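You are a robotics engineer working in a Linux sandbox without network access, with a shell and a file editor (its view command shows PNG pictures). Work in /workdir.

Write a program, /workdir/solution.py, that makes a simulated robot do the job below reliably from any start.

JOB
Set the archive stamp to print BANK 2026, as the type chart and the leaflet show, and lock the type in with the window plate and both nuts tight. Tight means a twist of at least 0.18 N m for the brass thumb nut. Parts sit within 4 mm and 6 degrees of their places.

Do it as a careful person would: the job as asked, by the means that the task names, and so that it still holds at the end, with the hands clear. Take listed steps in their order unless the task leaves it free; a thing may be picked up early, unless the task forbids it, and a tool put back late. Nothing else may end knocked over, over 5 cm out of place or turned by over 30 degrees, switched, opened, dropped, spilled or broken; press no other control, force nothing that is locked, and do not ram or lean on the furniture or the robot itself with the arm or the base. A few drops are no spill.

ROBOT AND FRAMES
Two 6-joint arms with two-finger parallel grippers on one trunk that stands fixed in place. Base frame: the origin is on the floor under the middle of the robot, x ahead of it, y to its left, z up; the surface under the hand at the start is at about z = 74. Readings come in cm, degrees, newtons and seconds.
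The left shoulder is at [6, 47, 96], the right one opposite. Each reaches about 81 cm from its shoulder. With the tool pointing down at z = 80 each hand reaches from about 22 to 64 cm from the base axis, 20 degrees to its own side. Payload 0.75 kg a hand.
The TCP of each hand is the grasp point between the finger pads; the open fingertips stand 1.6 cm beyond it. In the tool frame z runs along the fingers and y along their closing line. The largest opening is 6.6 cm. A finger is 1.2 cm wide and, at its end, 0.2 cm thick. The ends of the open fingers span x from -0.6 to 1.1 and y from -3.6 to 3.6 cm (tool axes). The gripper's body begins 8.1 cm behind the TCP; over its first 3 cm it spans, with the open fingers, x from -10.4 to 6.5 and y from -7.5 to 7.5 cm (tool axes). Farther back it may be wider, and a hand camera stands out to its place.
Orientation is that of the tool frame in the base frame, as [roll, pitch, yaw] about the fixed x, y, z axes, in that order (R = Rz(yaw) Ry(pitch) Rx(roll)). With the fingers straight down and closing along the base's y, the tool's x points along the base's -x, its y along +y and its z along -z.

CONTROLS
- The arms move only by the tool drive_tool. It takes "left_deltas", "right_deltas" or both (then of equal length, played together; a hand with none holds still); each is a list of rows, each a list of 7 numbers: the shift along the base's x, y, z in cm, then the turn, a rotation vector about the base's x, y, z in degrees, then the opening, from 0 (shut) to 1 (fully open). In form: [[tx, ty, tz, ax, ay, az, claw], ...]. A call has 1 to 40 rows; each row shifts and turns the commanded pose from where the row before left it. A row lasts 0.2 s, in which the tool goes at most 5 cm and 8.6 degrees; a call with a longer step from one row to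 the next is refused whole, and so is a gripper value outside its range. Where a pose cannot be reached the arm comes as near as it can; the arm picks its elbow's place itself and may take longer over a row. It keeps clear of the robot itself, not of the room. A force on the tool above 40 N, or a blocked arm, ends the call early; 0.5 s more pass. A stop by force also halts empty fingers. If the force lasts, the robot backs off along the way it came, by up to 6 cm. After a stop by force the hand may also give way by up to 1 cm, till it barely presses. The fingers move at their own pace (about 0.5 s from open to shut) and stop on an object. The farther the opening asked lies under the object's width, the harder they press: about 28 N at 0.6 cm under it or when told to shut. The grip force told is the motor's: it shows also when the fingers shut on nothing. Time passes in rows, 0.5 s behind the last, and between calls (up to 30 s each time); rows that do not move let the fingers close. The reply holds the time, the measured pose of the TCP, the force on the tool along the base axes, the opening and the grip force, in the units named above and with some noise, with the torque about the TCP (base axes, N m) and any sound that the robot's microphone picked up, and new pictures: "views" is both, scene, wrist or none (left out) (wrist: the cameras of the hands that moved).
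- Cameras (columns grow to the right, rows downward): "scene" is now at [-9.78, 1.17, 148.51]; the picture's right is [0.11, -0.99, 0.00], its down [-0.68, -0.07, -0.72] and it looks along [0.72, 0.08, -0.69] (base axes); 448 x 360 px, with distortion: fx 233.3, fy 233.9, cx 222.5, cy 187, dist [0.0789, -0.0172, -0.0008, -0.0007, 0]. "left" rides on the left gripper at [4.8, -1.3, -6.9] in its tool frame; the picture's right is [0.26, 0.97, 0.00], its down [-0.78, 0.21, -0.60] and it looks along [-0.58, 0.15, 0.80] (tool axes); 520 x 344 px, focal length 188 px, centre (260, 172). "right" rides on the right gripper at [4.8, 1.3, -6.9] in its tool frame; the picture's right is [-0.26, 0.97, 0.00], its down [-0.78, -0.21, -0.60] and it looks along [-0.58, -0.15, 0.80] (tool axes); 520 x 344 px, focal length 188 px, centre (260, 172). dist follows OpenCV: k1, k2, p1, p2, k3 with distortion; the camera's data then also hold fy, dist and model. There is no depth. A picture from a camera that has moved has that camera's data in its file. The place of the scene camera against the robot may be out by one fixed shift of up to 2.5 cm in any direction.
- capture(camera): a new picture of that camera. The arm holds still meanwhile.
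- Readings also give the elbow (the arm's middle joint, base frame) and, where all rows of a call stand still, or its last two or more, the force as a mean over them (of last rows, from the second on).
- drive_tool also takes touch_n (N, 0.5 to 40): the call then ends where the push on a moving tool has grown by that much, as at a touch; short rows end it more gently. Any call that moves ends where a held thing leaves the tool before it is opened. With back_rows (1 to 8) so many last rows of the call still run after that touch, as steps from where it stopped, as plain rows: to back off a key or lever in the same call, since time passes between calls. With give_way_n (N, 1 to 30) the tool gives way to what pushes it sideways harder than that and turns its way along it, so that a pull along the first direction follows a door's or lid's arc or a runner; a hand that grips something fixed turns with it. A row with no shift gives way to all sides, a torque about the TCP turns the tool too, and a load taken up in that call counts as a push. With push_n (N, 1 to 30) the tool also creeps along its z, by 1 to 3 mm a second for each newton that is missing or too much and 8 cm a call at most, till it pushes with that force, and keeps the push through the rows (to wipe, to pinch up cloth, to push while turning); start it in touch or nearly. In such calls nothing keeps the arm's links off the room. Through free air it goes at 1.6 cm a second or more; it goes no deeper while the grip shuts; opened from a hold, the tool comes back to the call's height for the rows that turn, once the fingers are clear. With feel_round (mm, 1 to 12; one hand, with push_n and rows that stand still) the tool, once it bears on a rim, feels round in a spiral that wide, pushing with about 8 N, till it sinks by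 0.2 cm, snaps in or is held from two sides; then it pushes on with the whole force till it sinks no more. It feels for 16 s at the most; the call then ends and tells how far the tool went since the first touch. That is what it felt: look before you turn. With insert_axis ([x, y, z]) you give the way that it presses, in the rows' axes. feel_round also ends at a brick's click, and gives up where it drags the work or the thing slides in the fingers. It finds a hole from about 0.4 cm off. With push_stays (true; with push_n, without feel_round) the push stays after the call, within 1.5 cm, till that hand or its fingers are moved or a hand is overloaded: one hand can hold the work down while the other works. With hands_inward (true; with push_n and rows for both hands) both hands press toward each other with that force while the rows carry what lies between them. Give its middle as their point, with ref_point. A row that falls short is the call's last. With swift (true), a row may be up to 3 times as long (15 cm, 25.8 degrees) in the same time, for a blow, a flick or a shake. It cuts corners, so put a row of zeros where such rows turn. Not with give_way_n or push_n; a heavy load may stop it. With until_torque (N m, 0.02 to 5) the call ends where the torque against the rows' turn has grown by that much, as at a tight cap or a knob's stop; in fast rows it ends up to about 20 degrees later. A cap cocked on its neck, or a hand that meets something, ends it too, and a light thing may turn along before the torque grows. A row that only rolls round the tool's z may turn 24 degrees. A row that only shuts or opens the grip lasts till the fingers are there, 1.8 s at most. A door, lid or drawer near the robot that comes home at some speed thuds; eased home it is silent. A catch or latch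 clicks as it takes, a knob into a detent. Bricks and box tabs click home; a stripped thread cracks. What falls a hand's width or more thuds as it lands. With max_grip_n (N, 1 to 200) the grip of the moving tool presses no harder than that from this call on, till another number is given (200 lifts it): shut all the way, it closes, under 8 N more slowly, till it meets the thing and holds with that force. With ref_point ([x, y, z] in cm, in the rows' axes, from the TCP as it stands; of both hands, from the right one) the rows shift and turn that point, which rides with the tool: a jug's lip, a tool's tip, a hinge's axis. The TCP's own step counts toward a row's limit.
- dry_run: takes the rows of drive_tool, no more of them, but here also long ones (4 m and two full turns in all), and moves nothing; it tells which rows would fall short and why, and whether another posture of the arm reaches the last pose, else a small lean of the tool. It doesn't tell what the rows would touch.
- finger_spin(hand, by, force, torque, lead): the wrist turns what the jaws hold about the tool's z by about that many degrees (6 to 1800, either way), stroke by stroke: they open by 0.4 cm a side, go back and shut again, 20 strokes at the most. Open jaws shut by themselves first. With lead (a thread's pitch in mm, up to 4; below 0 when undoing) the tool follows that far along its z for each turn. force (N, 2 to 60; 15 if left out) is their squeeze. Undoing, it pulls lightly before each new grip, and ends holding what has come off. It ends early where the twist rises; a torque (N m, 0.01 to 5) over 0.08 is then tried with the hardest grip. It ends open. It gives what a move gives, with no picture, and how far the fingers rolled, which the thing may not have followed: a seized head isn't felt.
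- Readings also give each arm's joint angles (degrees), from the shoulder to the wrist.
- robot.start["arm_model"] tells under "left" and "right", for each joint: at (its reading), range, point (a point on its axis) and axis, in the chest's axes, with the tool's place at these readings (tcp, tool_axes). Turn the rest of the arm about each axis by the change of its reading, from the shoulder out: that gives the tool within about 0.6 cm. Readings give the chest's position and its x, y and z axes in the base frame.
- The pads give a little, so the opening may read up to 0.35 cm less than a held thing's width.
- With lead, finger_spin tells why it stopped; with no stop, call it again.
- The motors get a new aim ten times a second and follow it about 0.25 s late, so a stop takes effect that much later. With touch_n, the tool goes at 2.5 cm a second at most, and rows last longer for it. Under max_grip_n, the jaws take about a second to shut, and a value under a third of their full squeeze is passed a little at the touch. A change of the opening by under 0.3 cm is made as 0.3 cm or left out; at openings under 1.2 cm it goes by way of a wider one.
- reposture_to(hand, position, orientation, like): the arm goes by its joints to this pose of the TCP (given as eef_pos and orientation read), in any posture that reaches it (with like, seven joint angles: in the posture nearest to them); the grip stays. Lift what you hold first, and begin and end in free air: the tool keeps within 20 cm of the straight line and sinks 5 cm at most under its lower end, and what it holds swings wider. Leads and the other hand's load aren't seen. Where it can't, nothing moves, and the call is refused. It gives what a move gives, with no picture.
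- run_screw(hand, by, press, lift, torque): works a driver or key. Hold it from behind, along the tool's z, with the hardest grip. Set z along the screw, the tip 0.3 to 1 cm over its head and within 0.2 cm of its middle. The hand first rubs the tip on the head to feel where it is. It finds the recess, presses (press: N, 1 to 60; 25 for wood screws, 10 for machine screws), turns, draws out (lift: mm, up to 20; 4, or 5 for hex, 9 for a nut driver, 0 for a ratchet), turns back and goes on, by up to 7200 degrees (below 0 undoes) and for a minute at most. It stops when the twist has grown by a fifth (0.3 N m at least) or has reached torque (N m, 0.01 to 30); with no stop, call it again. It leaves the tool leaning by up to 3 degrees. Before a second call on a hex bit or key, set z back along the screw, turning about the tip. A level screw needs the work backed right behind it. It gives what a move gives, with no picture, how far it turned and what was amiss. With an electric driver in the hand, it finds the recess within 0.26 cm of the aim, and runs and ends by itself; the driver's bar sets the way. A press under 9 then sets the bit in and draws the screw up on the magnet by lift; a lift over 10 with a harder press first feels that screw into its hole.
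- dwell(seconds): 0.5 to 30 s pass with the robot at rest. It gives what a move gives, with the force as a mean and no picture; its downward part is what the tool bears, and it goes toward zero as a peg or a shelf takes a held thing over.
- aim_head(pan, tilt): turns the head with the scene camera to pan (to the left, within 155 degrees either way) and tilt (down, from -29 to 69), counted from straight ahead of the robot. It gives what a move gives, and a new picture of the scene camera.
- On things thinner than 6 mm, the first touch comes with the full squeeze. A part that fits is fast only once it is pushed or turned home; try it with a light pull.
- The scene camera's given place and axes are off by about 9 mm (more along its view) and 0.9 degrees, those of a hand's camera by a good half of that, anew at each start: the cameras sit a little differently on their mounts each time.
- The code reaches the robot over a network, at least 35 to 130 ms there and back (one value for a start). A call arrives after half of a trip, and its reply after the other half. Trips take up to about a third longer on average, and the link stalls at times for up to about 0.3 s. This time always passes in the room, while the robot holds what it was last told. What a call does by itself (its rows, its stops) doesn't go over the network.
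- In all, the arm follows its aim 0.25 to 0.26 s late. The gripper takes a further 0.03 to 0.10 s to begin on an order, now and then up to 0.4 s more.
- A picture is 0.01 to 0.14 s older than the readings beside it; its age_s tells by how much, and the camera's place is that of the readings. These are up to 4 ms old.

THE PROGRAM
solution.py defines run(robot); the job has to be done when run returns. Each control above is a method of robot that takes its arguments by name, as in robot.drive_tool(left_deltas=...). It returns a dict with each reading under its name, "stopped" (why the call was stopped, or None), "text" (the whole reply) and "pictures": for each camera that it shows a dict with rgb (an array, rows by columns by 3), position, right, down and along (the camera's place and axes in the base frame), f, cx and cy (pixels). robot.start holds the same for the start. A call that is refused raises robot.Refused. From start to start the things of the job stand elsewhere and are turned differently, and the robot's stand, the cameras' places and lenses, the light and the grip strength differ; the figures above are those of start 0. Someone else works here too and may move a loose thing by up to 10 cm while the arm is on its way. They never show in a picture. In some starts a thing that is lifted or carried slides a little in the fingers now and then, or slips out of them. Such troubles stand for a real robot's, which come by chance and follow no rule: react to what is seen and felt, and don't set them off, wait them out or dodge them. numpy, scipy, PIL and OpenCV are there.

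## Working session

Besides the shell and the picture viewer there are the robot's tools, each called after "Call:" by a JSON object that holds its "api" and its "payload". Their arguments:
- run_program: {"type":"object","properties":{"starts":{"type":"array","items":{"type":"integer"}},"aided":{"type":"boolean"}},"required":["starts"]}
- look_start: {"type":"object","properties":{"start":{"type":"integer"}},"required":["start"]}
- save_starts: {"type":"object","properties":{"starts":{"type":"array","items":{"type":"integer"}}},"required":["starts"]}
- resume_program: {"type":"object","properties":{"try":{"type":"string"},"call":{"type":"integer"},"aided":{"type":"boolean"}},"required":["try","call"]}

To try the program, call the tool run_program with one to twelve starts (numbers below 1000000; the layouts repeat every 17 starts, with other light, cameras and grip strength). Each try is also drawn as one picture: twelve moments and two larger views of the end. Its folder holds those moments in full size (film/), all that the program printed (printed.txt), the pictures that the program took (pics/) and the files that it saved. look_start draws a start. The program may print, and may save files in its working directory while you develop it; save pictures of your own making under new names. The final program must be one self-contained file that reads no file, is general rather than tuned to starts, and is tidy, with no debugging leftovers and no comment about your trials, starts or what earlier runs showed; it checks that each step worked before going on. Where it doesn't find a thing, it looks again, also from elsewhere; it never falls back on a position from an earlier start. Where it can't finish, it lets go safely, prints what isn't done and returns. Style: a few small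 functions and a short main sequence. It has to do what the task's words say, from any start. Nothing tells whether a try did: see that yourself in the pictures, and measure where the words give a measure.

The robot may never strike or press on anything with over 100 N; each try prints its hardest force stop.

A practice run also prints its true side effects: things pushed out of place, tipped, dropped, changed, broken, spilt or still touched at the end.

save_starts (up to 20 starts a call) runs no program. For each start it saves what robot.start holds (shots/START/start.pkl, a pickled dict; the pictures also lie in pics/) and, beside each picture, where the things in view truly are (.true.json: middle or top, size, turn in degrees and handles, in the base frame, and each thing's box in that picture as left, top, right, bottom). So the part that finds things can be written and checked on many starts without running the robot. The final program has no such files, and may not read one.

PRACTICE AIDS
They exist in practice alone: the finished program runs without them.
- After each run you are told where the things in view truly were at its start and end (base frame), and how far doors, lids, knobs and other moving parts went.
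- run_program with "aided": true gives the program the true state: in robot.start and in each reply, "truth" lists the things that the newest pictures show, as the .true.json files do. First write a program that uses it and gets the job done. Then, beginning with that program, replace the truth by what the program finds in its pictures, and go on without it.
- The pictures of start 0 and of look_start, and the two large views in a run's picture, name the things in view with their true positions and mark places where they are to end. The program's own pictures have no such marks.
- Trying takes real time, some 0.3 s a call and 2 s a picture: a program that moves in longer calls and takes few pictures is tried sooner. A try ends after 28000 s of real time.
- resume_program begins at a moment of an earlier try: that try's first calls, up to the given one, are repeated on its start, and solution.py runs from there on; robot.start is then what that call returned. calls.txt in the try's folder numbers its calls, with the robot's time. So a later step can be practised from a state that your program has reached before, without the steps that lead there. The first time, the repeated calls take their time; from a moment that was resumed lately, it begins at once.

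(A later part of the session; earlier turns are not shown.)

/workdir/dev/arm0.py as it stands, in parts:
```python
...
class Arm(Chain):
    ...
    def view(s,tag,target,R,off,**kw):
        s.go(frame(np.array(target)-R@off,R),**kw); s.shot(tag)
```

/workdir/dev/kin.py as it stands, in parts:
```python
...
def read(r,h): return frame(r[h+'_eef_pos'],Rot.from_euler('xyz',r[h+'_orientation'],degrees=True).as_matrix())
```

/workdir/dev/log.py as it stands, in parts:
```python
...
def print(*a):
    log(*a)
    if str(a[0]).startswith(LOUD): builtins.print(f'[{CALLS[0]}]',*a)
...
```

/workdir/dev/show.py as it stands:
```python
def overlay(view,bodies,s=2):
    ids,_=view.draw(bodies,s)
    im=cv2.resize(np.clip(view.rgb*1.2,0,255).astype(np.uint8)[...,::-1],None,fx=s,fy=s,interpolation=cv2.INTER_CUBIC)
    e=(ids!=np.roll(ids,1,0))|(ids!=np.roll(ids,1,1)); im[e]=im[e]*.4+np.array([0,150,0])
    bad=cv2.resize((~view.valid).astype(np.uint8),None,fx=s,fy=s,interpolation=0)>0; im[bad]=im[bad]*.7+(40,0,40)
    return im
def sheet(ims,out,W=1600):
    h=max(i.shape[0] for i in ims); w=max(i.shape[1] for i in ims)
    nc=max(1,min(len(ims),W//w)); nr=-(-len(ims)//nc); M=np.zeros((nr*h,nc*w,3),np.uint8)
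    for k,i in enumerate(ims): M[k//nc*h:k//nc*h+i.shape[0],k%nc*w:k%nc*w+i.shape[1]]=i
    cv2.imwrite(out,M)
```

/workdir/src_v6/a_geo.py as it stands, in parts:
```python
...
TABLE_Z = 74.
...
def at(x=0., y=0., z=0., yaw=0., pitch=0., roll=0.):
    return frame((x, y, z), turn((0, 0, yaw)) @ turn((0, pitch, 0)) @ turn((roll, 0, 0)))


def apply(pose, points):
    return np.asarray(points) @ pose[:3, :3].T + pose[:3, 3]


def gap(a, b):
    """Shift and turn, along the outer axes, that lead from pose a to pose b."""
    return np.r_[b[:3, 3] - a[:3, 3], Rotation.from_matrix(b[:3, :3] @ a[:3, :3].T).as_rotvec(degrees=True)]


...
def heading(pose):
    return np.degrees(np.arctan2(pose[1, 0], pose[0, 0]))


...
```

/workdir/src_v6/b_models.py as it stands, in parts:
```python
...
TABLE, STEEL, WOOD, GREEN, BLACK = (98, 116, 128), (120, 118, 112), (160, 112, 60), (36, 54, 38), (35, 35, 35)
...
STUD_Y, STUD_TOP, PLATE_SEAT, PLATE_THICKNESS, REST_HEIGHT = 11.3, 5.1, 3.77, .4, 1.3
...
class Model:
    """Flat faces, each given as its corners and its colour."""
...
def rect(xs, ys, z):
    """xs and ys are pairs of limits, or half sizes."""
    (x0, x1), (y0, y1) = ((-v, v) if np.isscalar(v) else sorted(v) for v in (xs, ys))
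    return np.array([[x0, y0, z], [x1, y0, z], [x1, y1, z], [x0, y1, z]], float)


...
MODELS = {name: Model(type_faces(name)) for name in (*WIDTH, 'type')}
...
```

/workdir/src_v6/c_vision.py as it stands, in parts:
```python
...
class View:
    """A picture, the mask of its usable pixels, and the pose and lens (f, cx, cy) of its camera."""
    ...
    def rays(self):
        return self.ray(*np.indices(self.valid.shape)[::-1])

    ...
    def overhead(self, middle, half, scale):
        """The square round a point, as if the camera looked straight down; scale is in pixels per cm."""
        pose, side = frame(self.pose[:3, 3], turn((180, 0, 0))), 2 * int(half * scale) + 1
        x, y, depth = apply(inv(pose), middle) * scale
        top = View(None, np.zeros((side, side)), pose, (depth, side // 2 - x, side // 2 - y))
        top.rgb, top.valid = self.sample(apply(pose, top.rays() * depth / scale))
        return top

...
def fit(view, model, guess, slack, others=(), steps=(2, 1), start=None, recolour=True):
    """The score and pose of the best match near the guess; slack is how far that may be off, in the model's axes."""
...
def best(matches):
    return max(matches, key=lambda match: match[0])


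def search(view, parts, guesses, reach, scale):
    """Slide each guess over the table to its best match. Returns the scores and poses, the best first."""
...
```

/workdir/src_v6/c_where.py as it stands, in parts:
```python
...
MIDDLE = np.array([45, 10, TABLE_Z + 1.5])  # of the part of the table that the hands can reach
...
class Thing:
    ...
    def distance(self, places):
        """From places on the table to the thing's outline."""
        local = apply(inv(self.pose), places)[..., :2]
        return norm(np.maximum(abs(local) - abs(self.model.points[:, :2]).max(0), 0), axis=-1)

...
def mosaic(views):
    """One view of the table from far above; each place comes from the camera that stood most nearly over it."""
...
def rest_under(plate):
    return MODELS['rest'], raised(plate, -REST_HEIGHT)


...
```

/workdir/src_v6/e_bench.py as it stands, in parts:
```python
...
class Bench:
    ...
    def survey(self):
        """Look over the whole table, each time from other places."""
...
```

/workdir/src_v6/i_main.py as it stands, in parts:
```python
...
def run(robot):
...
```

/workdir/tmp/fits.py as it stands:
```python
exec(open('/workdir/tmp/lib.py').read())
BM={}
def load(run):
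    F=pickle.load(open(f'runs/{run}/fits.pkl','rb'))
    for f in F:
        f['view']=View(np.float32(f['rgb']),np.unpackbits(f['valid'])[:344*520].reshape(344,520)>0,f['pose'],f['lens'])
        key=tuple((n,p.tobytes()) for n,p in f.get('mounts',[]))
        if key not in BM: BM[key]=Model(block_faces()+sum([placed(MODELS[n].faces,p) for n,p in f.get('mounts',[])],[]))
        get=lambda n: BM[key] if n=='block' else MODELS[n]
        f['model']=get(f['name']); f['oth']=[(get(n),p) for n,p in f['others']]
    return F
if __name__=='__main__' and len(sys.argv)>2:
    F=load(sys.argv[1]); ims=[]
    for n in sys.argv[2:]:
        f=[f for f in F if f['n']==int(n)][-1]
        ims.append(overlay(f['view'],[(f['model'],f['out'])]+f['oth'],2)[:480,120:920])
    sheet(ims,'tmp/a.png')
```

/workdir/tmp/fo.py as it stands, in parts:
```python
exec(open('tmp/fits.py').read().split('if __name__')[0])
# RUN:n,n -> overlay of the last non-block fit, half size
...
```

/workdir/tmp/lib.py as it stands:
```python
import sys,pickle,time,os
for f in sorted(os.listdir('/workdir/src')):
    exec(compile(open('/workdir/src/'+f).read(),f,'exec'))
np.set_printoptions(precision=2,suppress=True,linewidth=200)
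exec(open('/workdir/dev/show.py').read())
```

View /workdir/tmp/a.png

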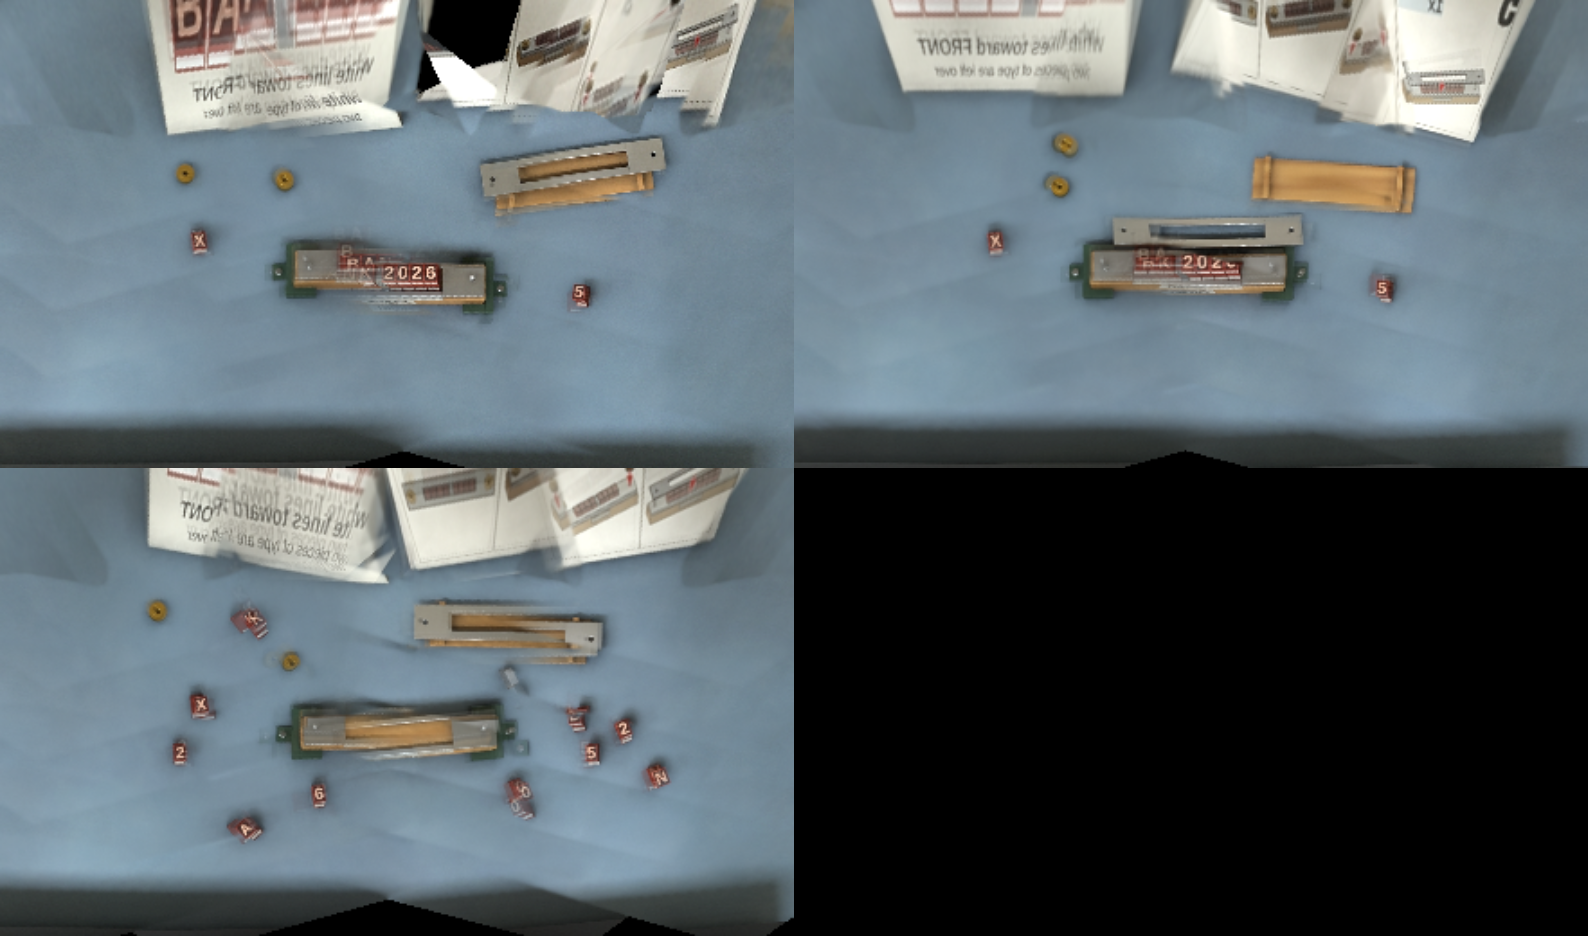

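```bash
cd /workdir && cat > tmp/x.py <<'EOF'
exec(open('tmp/lib.py').read())
import glob
from multiprocessing import Pool
def views(p): return [View(np.float32(a),b,c,d) for a,b,c,d in pickle.load(open(p,'rb'))]
def job(p):
    top=mosaic(views(p)); G=[at(*MIDDLE[:2],TABLE_Z,yaw) for yaw in range(-90,90,3)]
    _,b=search(top,[(MODELS['block'],at())],G,35,3)[0]
    top.valid&=Thing('block',b).distance(apply(top.pose,top.rays()*1000))>0
    out=[]
    back=Model([(rect(1.2,7.6,-.01),WOOD)])
    for parts in ([(MODELS['plate'],at(z=REST_HEIGHT)),(MODELS['rest'],at())],[(MODELS['plate'],at(z=REST_HEIGHT))],[(MODELS['plate'],at(z=REST_HEIGHT)),(back,at(z=REST_HEIGHT))]):
        s,q=search(top,parts,G,35,3)[0]; out.append('%.2f (%.1f %.1f %.0f)'%(s,*q[:2,3],heading(q)))
    return p[9:]+' '+' | '.join(out)
if __name__=='__main__':
    cv2.setNumThreads(1)
    L=sorted(glob.glob('runs/06[23]*/survey44.pkl'))+sorted(glob.glob('runs/063_start116/survey[3-6]??.pkl'))+sorted(glob.glob('runs/063_start121/survey5??.pkl'))
    with Pool(2) as P: print('\n'.join(P.map(job,L)))
EOF
export OMP_NUM_THREADS=1 OPENBLAS_NUM_THREADS=1; time python tmp/x.py
```

```text
start106/survey44.pkl 0.57 (59.7 33.7 0) | 0.60 (58.3 33.7 0) | 0.43 (59.3 -12.3 -15)
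start107/survey44.pkl 0.58 (60.0 39.0 0) | 0.59 (59.0 39.0 0) | 0.39 (60.7 39.0 0)
start108/survey44.pkl 0.48 (58.7 36.0 9) | 0.58 (57.3 36.0 6) | 0.41 (59.7 -8.3 -33)
start109/survey44.pkl 0.42 (61.0 27.0 -6) | 0.44 (59.3 20.7 -9) | 0.37 (61.7 27.0 -6)
start110/survey44.pkl 0.52 (57.3 34.7 12) | 0.48 (55.7 37.3 12) | 0.37 (43.3 -15.0 78)
start111/survey44.pkl 0.47 (60.3 26.7 0) | 0.49 (59.3 23.3 3) | 0.42 (53.3 -6.7 -69)
start112/survey44.pkl 0.45 (55.0 20.3 0) | 0.44 (54.0 19.0 0) | 0.35 (43.3 -20.7 66)
start113/survey44.pkl 0.68 (57.0 34.0 -6) | 0.59 (55.7 32.0 -6) | 0.40 (47.7 -7.0 -63)
start114/survey44.pkl 0.57 (60.3 25.0 15) | 0.56 (59.7 23.3 18) | 0.36 (61.3 -5.7 -57)
start115/survey44.pkl 0.62 (57.7 39.3 -12) | 0.60 (56.7 40.0 -12) | 0.37 (45.0 -16.7 -87)
start116/survey44.pkl 0.57 (59.3 34.7 -6) | 0.59 (58.3 35.3 -6) | 0.39 (58.0 -12.7 3)
start117/survey44.pkl 0.55 (61.3 28.3 -9) | 0.55 (60.3 28.7 -9) | 0.41 (62.0 28.0 -9)
start118/survey44.pkl 0.57 (58.0 32.3 3) | 0.56 (56.7 32.7 3) | 0.41 (55.7 -15.7 87)
start119/survey44.pkl 0.39 (59.0 22.0 -18) | 0.43 (57.7 20.7 -15) | 0.40 (44.0 37.3 -78)
start120/survey44.pkl 0.61 (55.7 35.7 0) | 0.59 (54.7 35.7 3) | 0.36 (55.7 -2.3 -48)
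start121/survey44.pkl 0.58 (58.0 29.7 6) | 0.55 (57.0 28.0 6) | 0.35 (56.3 -8.7 -78)
start122/survey44.pkl 0.50 (61.0 25.3 0) | 0.54 (59.7 25.3 0) | 0.39 (62.0 -17.0 6)
start116/survey358.pkl 0.22 (59.3 34.3 -9) | 0.41 (54.0 36.7 -9) | 0.55 (56.0 38.0 -12)
start116/survey402.pkl 0.26 (57.0 38.0 -3) | 0.45 (57.7 32.3 -6) | 0.51 (56.7 37.7 -6)
start116/survey451.pkl 0.32 (52.0 33.7 -6) | 0.49 (53.3 35.0 -3) | 0.54 (55.0 31.7 -6)
start116/survey497.pkl 0.27 (56.7 37.0 -6) | 0.50 (57.7 35.7 -9) | 0.46 (59.3 33.3 -9)
start116/survey541.pkl 0.43 (56.7 36.3 -6) | 0.53 (57.7 34.0 -6) | 0.40 (59.7 33.0 -6)
start116/survey585.pkl 0.31 (52.0 33.7 -6) | 0.49 (53.3 35.0 -3) | 0.54 (55.0 31.7 -6)
start116/survey631.pkl 0.25 (57.0 43.3 0) | 0.50 (57.7 35.7 -9) | 0.46 (59.3 33.3 -9)
start121/survey508.pkl 0.36 (49.3 14.3 0) | 0.56 (53.7 19.3 0) | 0.47 (55.7 26.0 3)
start121/survey552.pkl 0.34 (49.3 13.3 0) | 0.51 (50.3 12.3 -3) | 0.43 (56.0 25.3 3)
start121/survey596.pkl 0.44 (57.3 29.3 3) | 0.55 (53.7 18.3 0) | 0.45 (55.7 25.7 3)
real	0m52.405s
user	1m31.634s
sys	0m2.011s
```

```bash
cd /workdir && cat > tmp/pf.py <<'EOF'
def warmth(rgb):
    return (rgb[..., 0] - rgb[..., 2]) / (rgb[..., 0] + rgb[..., 2] + 20)


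def find_plate(view, middle, reach, yaws):
    """The plate's share of grey and its pose: it is the frame that is neither blue like the table nor brown like its rest."""
    top, found = view.overhead((*middle[:2], TABLE_Z + REST_HEIGHT + PLATE_THICKNESS), 15 + reach, 4), []
    grey = np.float32(np.interp(warmth(top.rgb), (-.1, -.02, .1, .25), (-1, 1, 1, -1)) * top.valid)
    for yaw in yaws:
        x, y, _ = abs(apply(at(yaw=-yaw), np.dstack([*np.mgrid[15:-15.1:-.25, -15:15.1:.25][::-1], np.zeros((121, 121))]))).T
        shape = np.float32(2 * ((x < 2.3) & (y < 12.8) & ((x > 1.14) | (y > 7.54))) - ((x < 3.2) & (y < 14))).T
        scores = cv2.matchTemplate(grey, shape, cv2.TM_CCORR) / abs(shape).sum()
        _, score, _, place = cv2.minMaxLoc(scores)
        x, y = (np.array(place) - len(scores) // 2) / 4
        found.append((score, at(middle[0] + x, middle[1] - y, TABLE_Z + REST_HEIGHT, yaw)))
    return best(found)
EOF
cat > tmp/x.py <<'EOF'
exec(open('tmp/fits.py').read().split('if __name__')[0]); exec(open('tmp/pf.py').read())
import glob
from multiprocessing import Pool
def views(p): return [View(np.float32(a),b,c,d) for a,b,c,d in pickle.load(open(p,'rb'))]
def job(p):
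    top=mosaic(views(p)); G=[at(*MIDDLE[:2],TABLE_Z,yaw) for yaw in range(-90,90,3)]
    _,b=search(top,[(MODELS['block'],at())],G,35,3)[0]
    top.valid&=Thing('block',b).distance(apply(top.pose,top.rays()*1000))>0
    s,q=find_plate(top,MIDDLE,35,range(-90,90,3))
    return p[14:]+' %.2f (%.1f %.1f %.0f)'%(s,*q[:2,3],heading(q))
def job2(run):
    out=[]
    for f in load(run[5:]):
        if f['name']=='plate' and f['oth'] and len(f['oth'][0][0].faces)<100:
            s,q=find_plate(f['view'],f['guess'][:3,3],5,heading(f['guess'])+np.arange(-12,13,1.5))
            sc,p=fit(f['view'],MODELS['plate'],q,(1,1,.4,1,.3,3),[rest_under(q)],(4,2,1))
            d=gap(at(),inv(f['out'])@p); e=gap(at(),inv(q)@p)
            out.append('%s %d old %.2f | grey %.2f fit %.2f moved %s vs old %s'%(run[14:],f['n'],f['score'],s,sc,e,d[:3]))
    return '\n'.join(out)
if __name__=='__main__':
    cv2.setNumThreads(1); np.set_printoptions(formatter={'float':lambda x:('%.2f'%x).replace('0.','.')})
    L=sorted(glob.glob('runs/06[23]*/survey44.pkl'))+sorted(glob.glob('runs/063_start116/survey[3-6]??.pkl'))+sorted(glob.glob('runs/063_start121/survey5??.pkl'))
    with Pool(2) as P: print(' | '.join(P.map(job,L)).replace('/survey',':').replace('.pkl','')); print('\n'.join(P.map(job2,sorted(glob.glob('runs/06[23]*')))))
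EOF
export OMP_NUM_THREADS=1 OPENBLAS_NUM_THREADS=1; time python tmp/x.py
```

```text
106:44 0.77 (59.8 33.8 0) | 107:44 0.81 (60.2 39.2 0) | 108:44 0.68 (58.8 36.0 6) | 109:44 0.63 (61.2 27.0 -6) | 110:44 0.62 (57.5 34.5 12) | 111:44 0.74 (60.8 26.5 0) | 112:44 0.56 (55.2 25.5 0) | 113:44 0.80 (57.0 33.8 -6) | 114:44 0.74 (60.5 25.2 18) | 115:44 0.74 (58.0 40.0 -12) | 116:44 0.73 (59.5 35.0 -6) | 117:44 0.81 (61.5 28.0 -9) | 118:44 0.64 (58.2 32.5 3) | 119:44 0.65 (60.2 27.2 -12) | 120:44 0.77 (55.8 35.8 0) | 121:44 0.64 (58.2 29.8 6) | 122:44 0.58 (61.0 25.2 3) | 116:358 0.89 (59.5 34.5 -9) | 116:402 0.82 (59.8 34.5 -9) | 116:451 0.74 (59.2 33.2 -9) | 116:497 0.78 (59.0 33.5 -9) | 116:541 0.73 (59.2 33.2 -9) | 116:585 0.73 (59.2 33.2 -9) | 116:631 0.79 (59.0 33.5 -9) | 121:508 0.46 (50.2 12.5 0) | 121:552 0.45 (50.5 12.2 0) | 121:596 0.49 (50.5 12.2 0)
106 373 old 0.83 | grey 0.60 fit 0.82 moved [-.04 .26 .09 -.44 -.03 -1.72] vs old [-.01 .03 .05]
106 375 old 0.81 | grey 0.61 fit 0.81 moved [.01 .00 -.09 -.10 .00 .04] vs old [.00 .00 -.01]
107 306 old 0.83 | grey 0.57 fit 0.83 moved [.03 .24 .19 -.35 .03 .12] vs old [.00 .02 -.03]
107 308 old 0.84 | grey 0.60 fit 0.84 moved [.01 .02 -.16 -.40 .07 .04] vs old [.00 .00 -.00]
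108 430 old 0.87 | grey 0.61 fit 0.86 moved [.03 .25 -.11 -.94 -.05 .09] vs old [.00 .02 -.03]
108 432 old 0.86 | grey 0.64 fit 0.86 moved [.01 .00 -.07 -.21 .01 .06] vs old [.00 -.00 -.00]
109 410 old 0.73 | grey 0.69 fit 0.77 moved [.08 .27 -.05 -.09 -.09 .14] vs old [-.02 .02 -.18]
109 412 old 0.78 | grey 0.70 fit 0.78 moved [.06 .00 -.25 -.95 .11 .14] vs old [.00 .00 -.03]
110 346 old 0.85 | grey 0.66 fit 0.84 moved [.02 .27 .03 -.33 -.09 .02] vs old [.00 .01 .01]
110 348 old 0.83 | grey 0.66 fit 0.83 moved [.01 .02 -.04 .00 -.08 .03] vs old [-.00 -.00 .01]
111 289 old 0.86 | grey 0.61 fit 0.87 moved [.01 .24 .11 -.88 -.00 .06] vs old [.00 .02 -.05]
111 291 old 0.87 | grey 0.62 fit 0.87 moved [.01 .00 -.15 -.12 .04 -.00] vs old [.00 .00 -.01]
112 312 old 0.83 | grey 0.56 fit 0.84 moved [.02 .24 .16 -.57 .03 .08] vs old [-.00 .10 .03]
112 314 old 0.85 | grey 0.66 fit 0.85 moved [.03 -.00 -.17 -.39 .03 .12] vs old [.00 .00 -.01]
113 292 old 0.81 | grey 0.67 fit 0.81 moved [.06 .00 -.12 .12 -.05 .18] vs old [.00 .01 .01]
113 294 old 0.79 | grey 0.69 fit 0.79 moved [.03 -.01 -.04 -.23 .02 .10] vs old [.00 .00 -.00]
114 394 old 0.88 | grey 0.62 fit 0.87 moved [.06 .24 .01 -.71 -.01 .02] vs old [.01 .01 -.04]
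114 396 old 0.87 | grey 0.64 fit 0.87 moved [-.00 .00 -.09 -.02 -.04 -.02] vs old [-.00 .00 -.00]
115 337 old 0.80 | grey 0.65 fit 0.80 moved [.06 -.00 -.08 .33 .06 .12] vs old [.01 .01 -.02]
115 339 old 0.80 | grey 0.67 fit 0.80 moved [.01 -.03 -.03 -.28 -.08 .03] vs old [-.00 -.00 .01]
116 308 old 0.80 | grey 0.61 fit 0.76 moved [.10 .71 -.33 -.80 -.17 -.03] vs old [.01 -.11 .06]
116 310 old 0.76 | grey 0.68 fit 0.68 moved [.05 -.04 .27 1.50 -.45 .11] vs old [-.01 -.00 .02]
116 404 old 0.49 | grey 0.76 fit 0.50 moved [.14 -.44 -.90 -1.00 .29 -.39] vs old [3.64 -3.32 -1.87]
116 406 old 0.33 | grey 0.54 fit 0.57 moved [.51 -.83 -1.09 -2.17 .15 -.82] vs old [3.66 -2.82 -1.42]
116 453 old 0.13 | grey 0.19 fit 0.19 moved [-.05 .05 -.17 1.92 .01 -.10] vs old [2.93 3.27 -.65]
116 587 old 0.19 | grey 0.18 fit 0.18 moved [.02 .07 -.22 1.53 .03 .08] vs old [3.05 3.61 -.70]
116 633 old 0.36 | grey 0.77 fit 0.65 moved [.41 -.25 -.91 -3.61 .15 -1.79] vs old [3.71 -1.56 -1.93]

118 337 old 0.85 | grey 0.63 fit 0.85 moved [.02 .02 -.13 .49 -.08 .20] vs old [-.00 .00 .01]
118 339 old 0.84 | grey 0.66 fit 0.84 moved [.01 -.01 -.06 -.25 -.05 .04] vs old [-.00 .00 .00]
119 353 old 0.82 | grey 0.67 fit 0.82 moved [.05 .00 -.02 -.02 .04 .04] vs old [.01 -.00 -.02]
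119 355 old 0.84 | grey 0.67 fit 0.83 moved [.01 -.01 -.05 -.24 -.10 .04] vs old [-.00 .00 .00]
120 335 old 0.81 | grey 0.69 fit 0.81 moved [.06 .00 -.12 -.55 -.04 .07] vs old [-.00 .00 .01]
120 337 old 0.81 | grey 0.73 fit 0.81 moved [.03 -.00 -.01 -.10 -.07 .06] vs old [-.00 .00 .01]
121 292 old 0.82 | grey 0.62 fit 0.82 moved [.01 -.24 -.20 1.53 -.01 -.10] vs old [-.00 .00 -.01]
121 294 old 0.83 | grey 0.65 fit 0.82 moved [.04 .25 .02 -.23 .05 .09] vs old [.00 .03 -.00]
121 598 old 0.47 | grey 0.16 fit 0.66 moved [-.29 2.23 2.77 1.08 .04 -.45] vs old [-2.65 3.51 1.53]
121 600 old 0.72 | grey 0.14 fit 0.80 moved [.05 1.46 1.74 2.23 .14 1.59] vs old [-.08 -.82 .87]
121 649 old 0.42 | grey 0.17 fit 0.39 moved [-.98 .20 -1.02 -1.10 -.03 4.01] vs old [-3.29 -2.85 -2.84]
122 333 old 0.85 | grey 0.62 fit 0.85 moved [.03 -.25 -.17 .73 .02 .08] vs old [-.00 -.00 .01]
122 335 old 0.85 | grey 0.65 fit 0.84 moved [.02 .25 .01 -.54 .10 .02] vs old [.00 .02 -.00]
real	0m31.390s
user	0m49.814s
sys	0m5.593s
```

```bash
cd /workdir && ls && wc -l src/*.py && cat mk.sh && cat src/a_geo.py src/b_models.py
```

```text
__pycache__
dev
mk.sh
pics
res.sh
runs
shots
solution.py
src
src_v1
src_v2
src_v3
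src_v4
src_v5
src_v6
start0
tmp
   58 src/a_geo.py
  142 src/b_models.py
  216 src/c_vision.py
  103 src/c_where.py
  195 src/d_arm.py
  112 src/e_bench.py
  139 src/f_handle.py
  131 src/g_job.py
  142 src/h_nut.py
   54 src/i_main.py
 1292 total
#!/bin/bash
# mk.sh [dev main]: build solution.py
cd /workdir
if [ -z "$1" ]; then cat src/*.py > solution.py; else cat src/*.py dev/log.py "$@" > solution.py; fi
python -m py_compile solution.py
import cv2
import numpy as np
from numpy.linalg import inv, norm
from scipy.spatial.transform import Rotation

TABLE_Z = 74.


class Trouble(Exception):
    """A step did not work out; the message says why."""


# ---------------------------------------------------------------- poses (4 x 4, cm and degrees)

def turn(vector):
    return Rotation.from_rotvec(vector, degrees=True).as_matrix()


def frame(place=(0, 0, 0), axes=np.eye(3)):
    pose = np.eye(4)
    pose[:3, :3], pose[:3, 3] = axes, place
    return pose


def at(x=0., y=0., z=0., yaw=0., pitch=0., roll=0.):
    return frame((x, y, z), turn((0, 0, yaw)) @ turn((0, pitch, 0)) @ turn((roll, 0, 0)))


def apply(pose, points):
    return np.asarray(points) @ pose[:3, :3].T + pose[:3, 3]


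def gap(a, b):
    """Shift and turn, along the outer axes, that lead from pose a to pose b."""
    return np.r_[b[:3, 3] - a[:3, 3], Rotation.from_matrix(b[:3, :3] @ a[:3, :3].T).as_rotvec(degrees=True)]


def is_near(a, b, x, y, z, degrees):
    return (abs(gap(a, b)) < (x, y, z, degrees, degrees, degrees)).all()


def moved(pose, step):
    return frame(pose[:3, 3] + step[:3], turn(step[3:]) @ pose[:3, :3])


def raised(pose, height):
    return at(z=height) @ pose


def heading(pose):
    return np.degrees(np.arctan2(pose[1, 0], pose[0, 0]))


def lean(pose):
    return np.degrees(np.arccos(np.clip(abs(pose[2, 2]), 0, 1)))


DOWN = at(pitch=180)


# ---------------------------------------------------------------- the shapes of the things
# Origins lie in the middle of the underside; x points to the back, y to the left.

TABLE, STEEL, WOOD, GREEN, BLACK = (98, 116, 128), (120, 118, 112), (160, 112, 60), (36, 54, 38), (35, 35, 35)
RED, WHITE, DARK, INK, BRASS = (125, 42, 34), (195, 192, 185), (62, 40, 38), (215, 170, 140), (140, 105, 35)
SHINE = (235, 235, 235)
FLOOR, RIM, HALF_WIDTH, HALF_LENGTH = 3., 3.7, 1.55, 7.5  # the channel in the block
STUD_Y, STUD_TOP, PLATE_SEAT, PLATE_THICKNESS, REST_HEIGHT = 11.3, 5.1, 3.77, .4, 1.3
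WIDTH = dict(B=1.8, A=1.9, N=1.9, K=1.8, X=1.9, spacer=1., **dict.fromkeys('0256', 1.6))
STROKES = {  # the mirrored faces of the type, as pairs of y and x in tenths of a millimetre
    'B': [[-45, 4, 16, 4, 37, 23, 38, 48, 14, 59, -47, 59, -47, -54, 16, -54, 41, -47, 48, -22, 35, -3, 11, 5]],
    'A': [[53, -60, 9, 63, -8, 63, -52, -59], [30, -20, -32, -20]],
    'N': [[45, 66, 48, -58, 33, -56, -36, 63, -52, 67, -48, -57]],
    'K': [[-43, 60, -44, -55], [40, 60, -30, -7], [-3, 6, 45, -56]],
    'X': [[47, 68, -52, -64], [-48, 71, 53, -66]],
    '0': [[-2, 72, 23, 64, 35, 31, 35, -25, 21, -56, -2, -63, -25, -56, -39, -25, -40, 30, -29, 62, -4, 72]],
    '2': [[-38, 44, -28, 61, -1, 68, 28, 61, 37, 38, 24, 10, -37, -47, -45, -63, 43, -61]],
    '5': [[35, 66, -35, 66, -39, 2, 4, 16, 32, 8, 42, -27, 32, -55, -7, -65, -43, -44]],
    '6': [[36, 53, 4, 71, -26, 57, -40, 18, -39, -29, -23, -56, 2, -64, 30, -56, 41, -25, 30, 7, 3, 14, -29, -2]]}


class Model:
    """Flat faces, each given as its corners and its colour."""

    def __init__(self, faces):
        self.faces, self.points = faces, np.concatenate([corners for corners, _ in faces])
        self.starts = np.cumsum([0] + [len(corners) for corners, _ in faces])
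        self.colours = np.float32([colour for _, colour in faces])
        normals = np.array([np.cross(corners, np.roll(corners, -1, 0)).sum(0) for corners, _ in faces])
        self.normals = normals / norm(normals, axis=1, keepdims=True)


def rect(xs, ys, z):
    """xs and ys are pairs of limits, or half sizes."""
    (x0, x1), (y0, y1) = ((-v, v) if np.isscalar(v) else sorted(v) for v in (xs, ys))
    return np.array([[x0, y0, z], [x1, y0, z], [x1, y1, z], [x0, y1, z]], float)


def ring(radius, z, y=0., corners=12):
    angles = np.arange(corners) * 2 * np.pi / corners
    return np.c_[radius * np.cos(angles), y + radius * np.sin(angles), np.full(corners, z)]


def prism(low, high, colour, shade=.7):
    side = np.multiply(colour, shade)
    walls = [(np.array([low[i - 1], low[i], high[i], high[i - 1]]), side) for i in range(len(low))]
    return [(high, colour), (low[::-1], side)] + walls


def box(xs, ys, z0, z1, colour, shade=.7):
    return prism(rect(xs, ys, z0), rect(xs, ys, z1), colour, shade)


def front(x, y, z0, z1):
    return np.array([[x, y, z0], [x, -y, z0], [x, -y, z1], [x, y, z1]])


def placed(faces, pose):
    return [(apply(pose, corners), colour) for corners, colour in faces]


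def window(outer, inner, z0, z1):
    """A steel frame. The bevels that face the front shine."""
    faces = [(rect((x, x + .06), y, z1 + .002), SHINE) for x, y in (inner, (-outer[0], outer[1]))]
    for s in (-1, 1):
        faces += box((s * inner[0], s * outer[0]), inner[1], z0, z1, STEEL)
        faces += box(outer[0], (s * inner[1], s * outer[1]), z0, z1, STEEL)
    return faces


def block_faces():
    faces = box(2.5, 13.1, 0, FLOOR - .2, WOOD)[2:] + prism(rect(2.5, 13.1, FLOOR - .2), rect(2.3, 12.9, FLOOR), WOOD, 1)
    faces += window((2.15, 12.8), (HALF_WIDTH, HALF_LENGTH), FLOOR, RIM)
    faces += box((-2.51, -2.15), 7.4, FLOOR - .2, FLOOR + .01, (170, 170, 165)) + [(front(-2.51, 3.4, 1, 2.3), STEEL)]
    for s in (-1, 1):
        rings = [ring(r, z, s * STUD_Y, 10) for r, z in ((.3, RIM), (.3, 4.1), (.3, 4.95), (.2, STUD_TOP))]
        for low, high, shade in zip(rings, rings[1:], (.7, 1.2, 1.1)):
            faces += prism(low, high, STEEL, shade)
        faces += box(3.83, (s * 13.15, s * 14.5), 0, 1.14, GREEN) + box(1.25, (s * 14.5, s * 16.66), 0, .2, GREEN)
        faces += [(ring(.5, .52, s * 15.66), STEEL)]
        for xs in ((2.55, 3.83), (-2.55, -3.83)):
            faces += box(xs, (s * 9.98, s * 13.15), 0, 1.14, GREEN)
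    return faces


def glyph_picture(name):
    strokes = [np.int32(stroke).reshape(-1, 2) + 100 for stroke in STROKES[name]]
    return cv2.polylines(np.zeros((200, 200), np.uint8), strokes, False, 1, 22)


def glyph(name, z):
    """The outline of a glyph, holes included, as one polygon."""
    loops = [cv2.approxPolyDP(c, 1.5, True)[:, 0] for c in cv2.findContours(glyph_picture(name), cv2.RETR_LIST, 1)[0]]
    y, x = (np.concatenate([np.r_[loop, loop[:1], loops[0][:1]] for loop in loops]).T - 100) / 100
    return np.c_[x, y, np.full(len(x), z)]


def type_faces(name):
    half = WIDTH.get(name, 1.75) / 2
    if name == 'spacer':
        faces = box(1.5, half, 0, .73, (104, 106, 106), .55) + box(1.1, half, .73, 2, (140, 142, 141), .53)
    else:
        faces = box(1.5, half, 0, .73, RED, .5) + box(1.1, half, .73, 2.6, RED, .62)
        faces += [(rect((-1.49, -1.1), half - .04, .735), WHITE), (front(-1.105, half - .04, 2.05, 2.39), WHITE)]
        faces += [(rect(1.035, half - .065, 2.602), DARK)]
        faces += [(glyph(name, 2.604), INK) if name in STROKES else (rect(.75, half - .35, 2.604), (135, 100, 85))]
    return placed(faces, frame((0, 0, .036), np.eye(3) * .972))  # rounded edges make it look a little smaller


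def plate_faces():
    holes = [(ring(.37, PLATE_THICKNESS + .002, y), (50, 55, 60)) for y in (-STUD_Y, STUD_Y)]
    return window((2.3, 12.8), (1.14, 7.54), 0, PLATE_THICKNESS) + holes


def rest_faces():
    return box(3, 11, 0, .3, WOOD) + [face for y in (-9, 9) for face in box(3, (y - .37, y + .37), .3, 1.29, WOOD)]


def nut_faces():
    faces = prism(ring(1.27, .15, 0, 20), ring(1.27, 1.07, 0, 20), BRASS, .6) + prism(ring(.8, 1.07), ring(.77, 1.1), BRASS)
    return faces + [(ring(.35, 1.102), (35, 30, 15))]


def finger_faces(width):
    """The ends of both fingers, in the tool frame."""
    base = np.array([[-1.16, 0, -3], [2, 0, -3], [1.79, 1.71, -3], [-.95, 1.71, -3]]) + (0, width / 2 + .1, 0)
    tip = np.array([[-.28, 0, 1.6], [.75, 0, 1.6], [.72, .2, 1.6], [-.25, .2, 1.6]]) + (0, width / 2 + .1, 0)
    return prism(base, tip, BLACK, 1) + prism(base[::-1] * (1, -1, 1), tip[::-1] * (1, -1, 1), BLACK, 1)


def finger_hulls(width):
    """Convex sets of points that enclose the whole fingers, in the tool frame."""
    parts = ([(.75, .22, 1.6), (-.28, .22, 1.6), (-2.2, 3.1, -7.5), (2, 1.7, -3), (2, 3.1, -7.5)],
             [(1.7, 1.5, -2.2), (.1, 1.7, -3), (-.9, 3.4, -7.5), (2.6, 3.4, -7.5), (2.6, 2.3, -4.2), (2.35, 1.9, -3.2)])
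    return [(np.r_[part, np.multiply(part, (1, 0, 1))] + (0, width / 2 + .09, 0)) * (1, s, 1)
            for part in parts for s in (-1, 1)]


MODELS = {name: Model(type_faces(name)) for name in (*WIDTH, 'type')}
MODELS.update(block=Model(block_faces()), plate=Model(plate_faces()), rest=Model(rest_faces()), nut=Model(nut_faces()))
```

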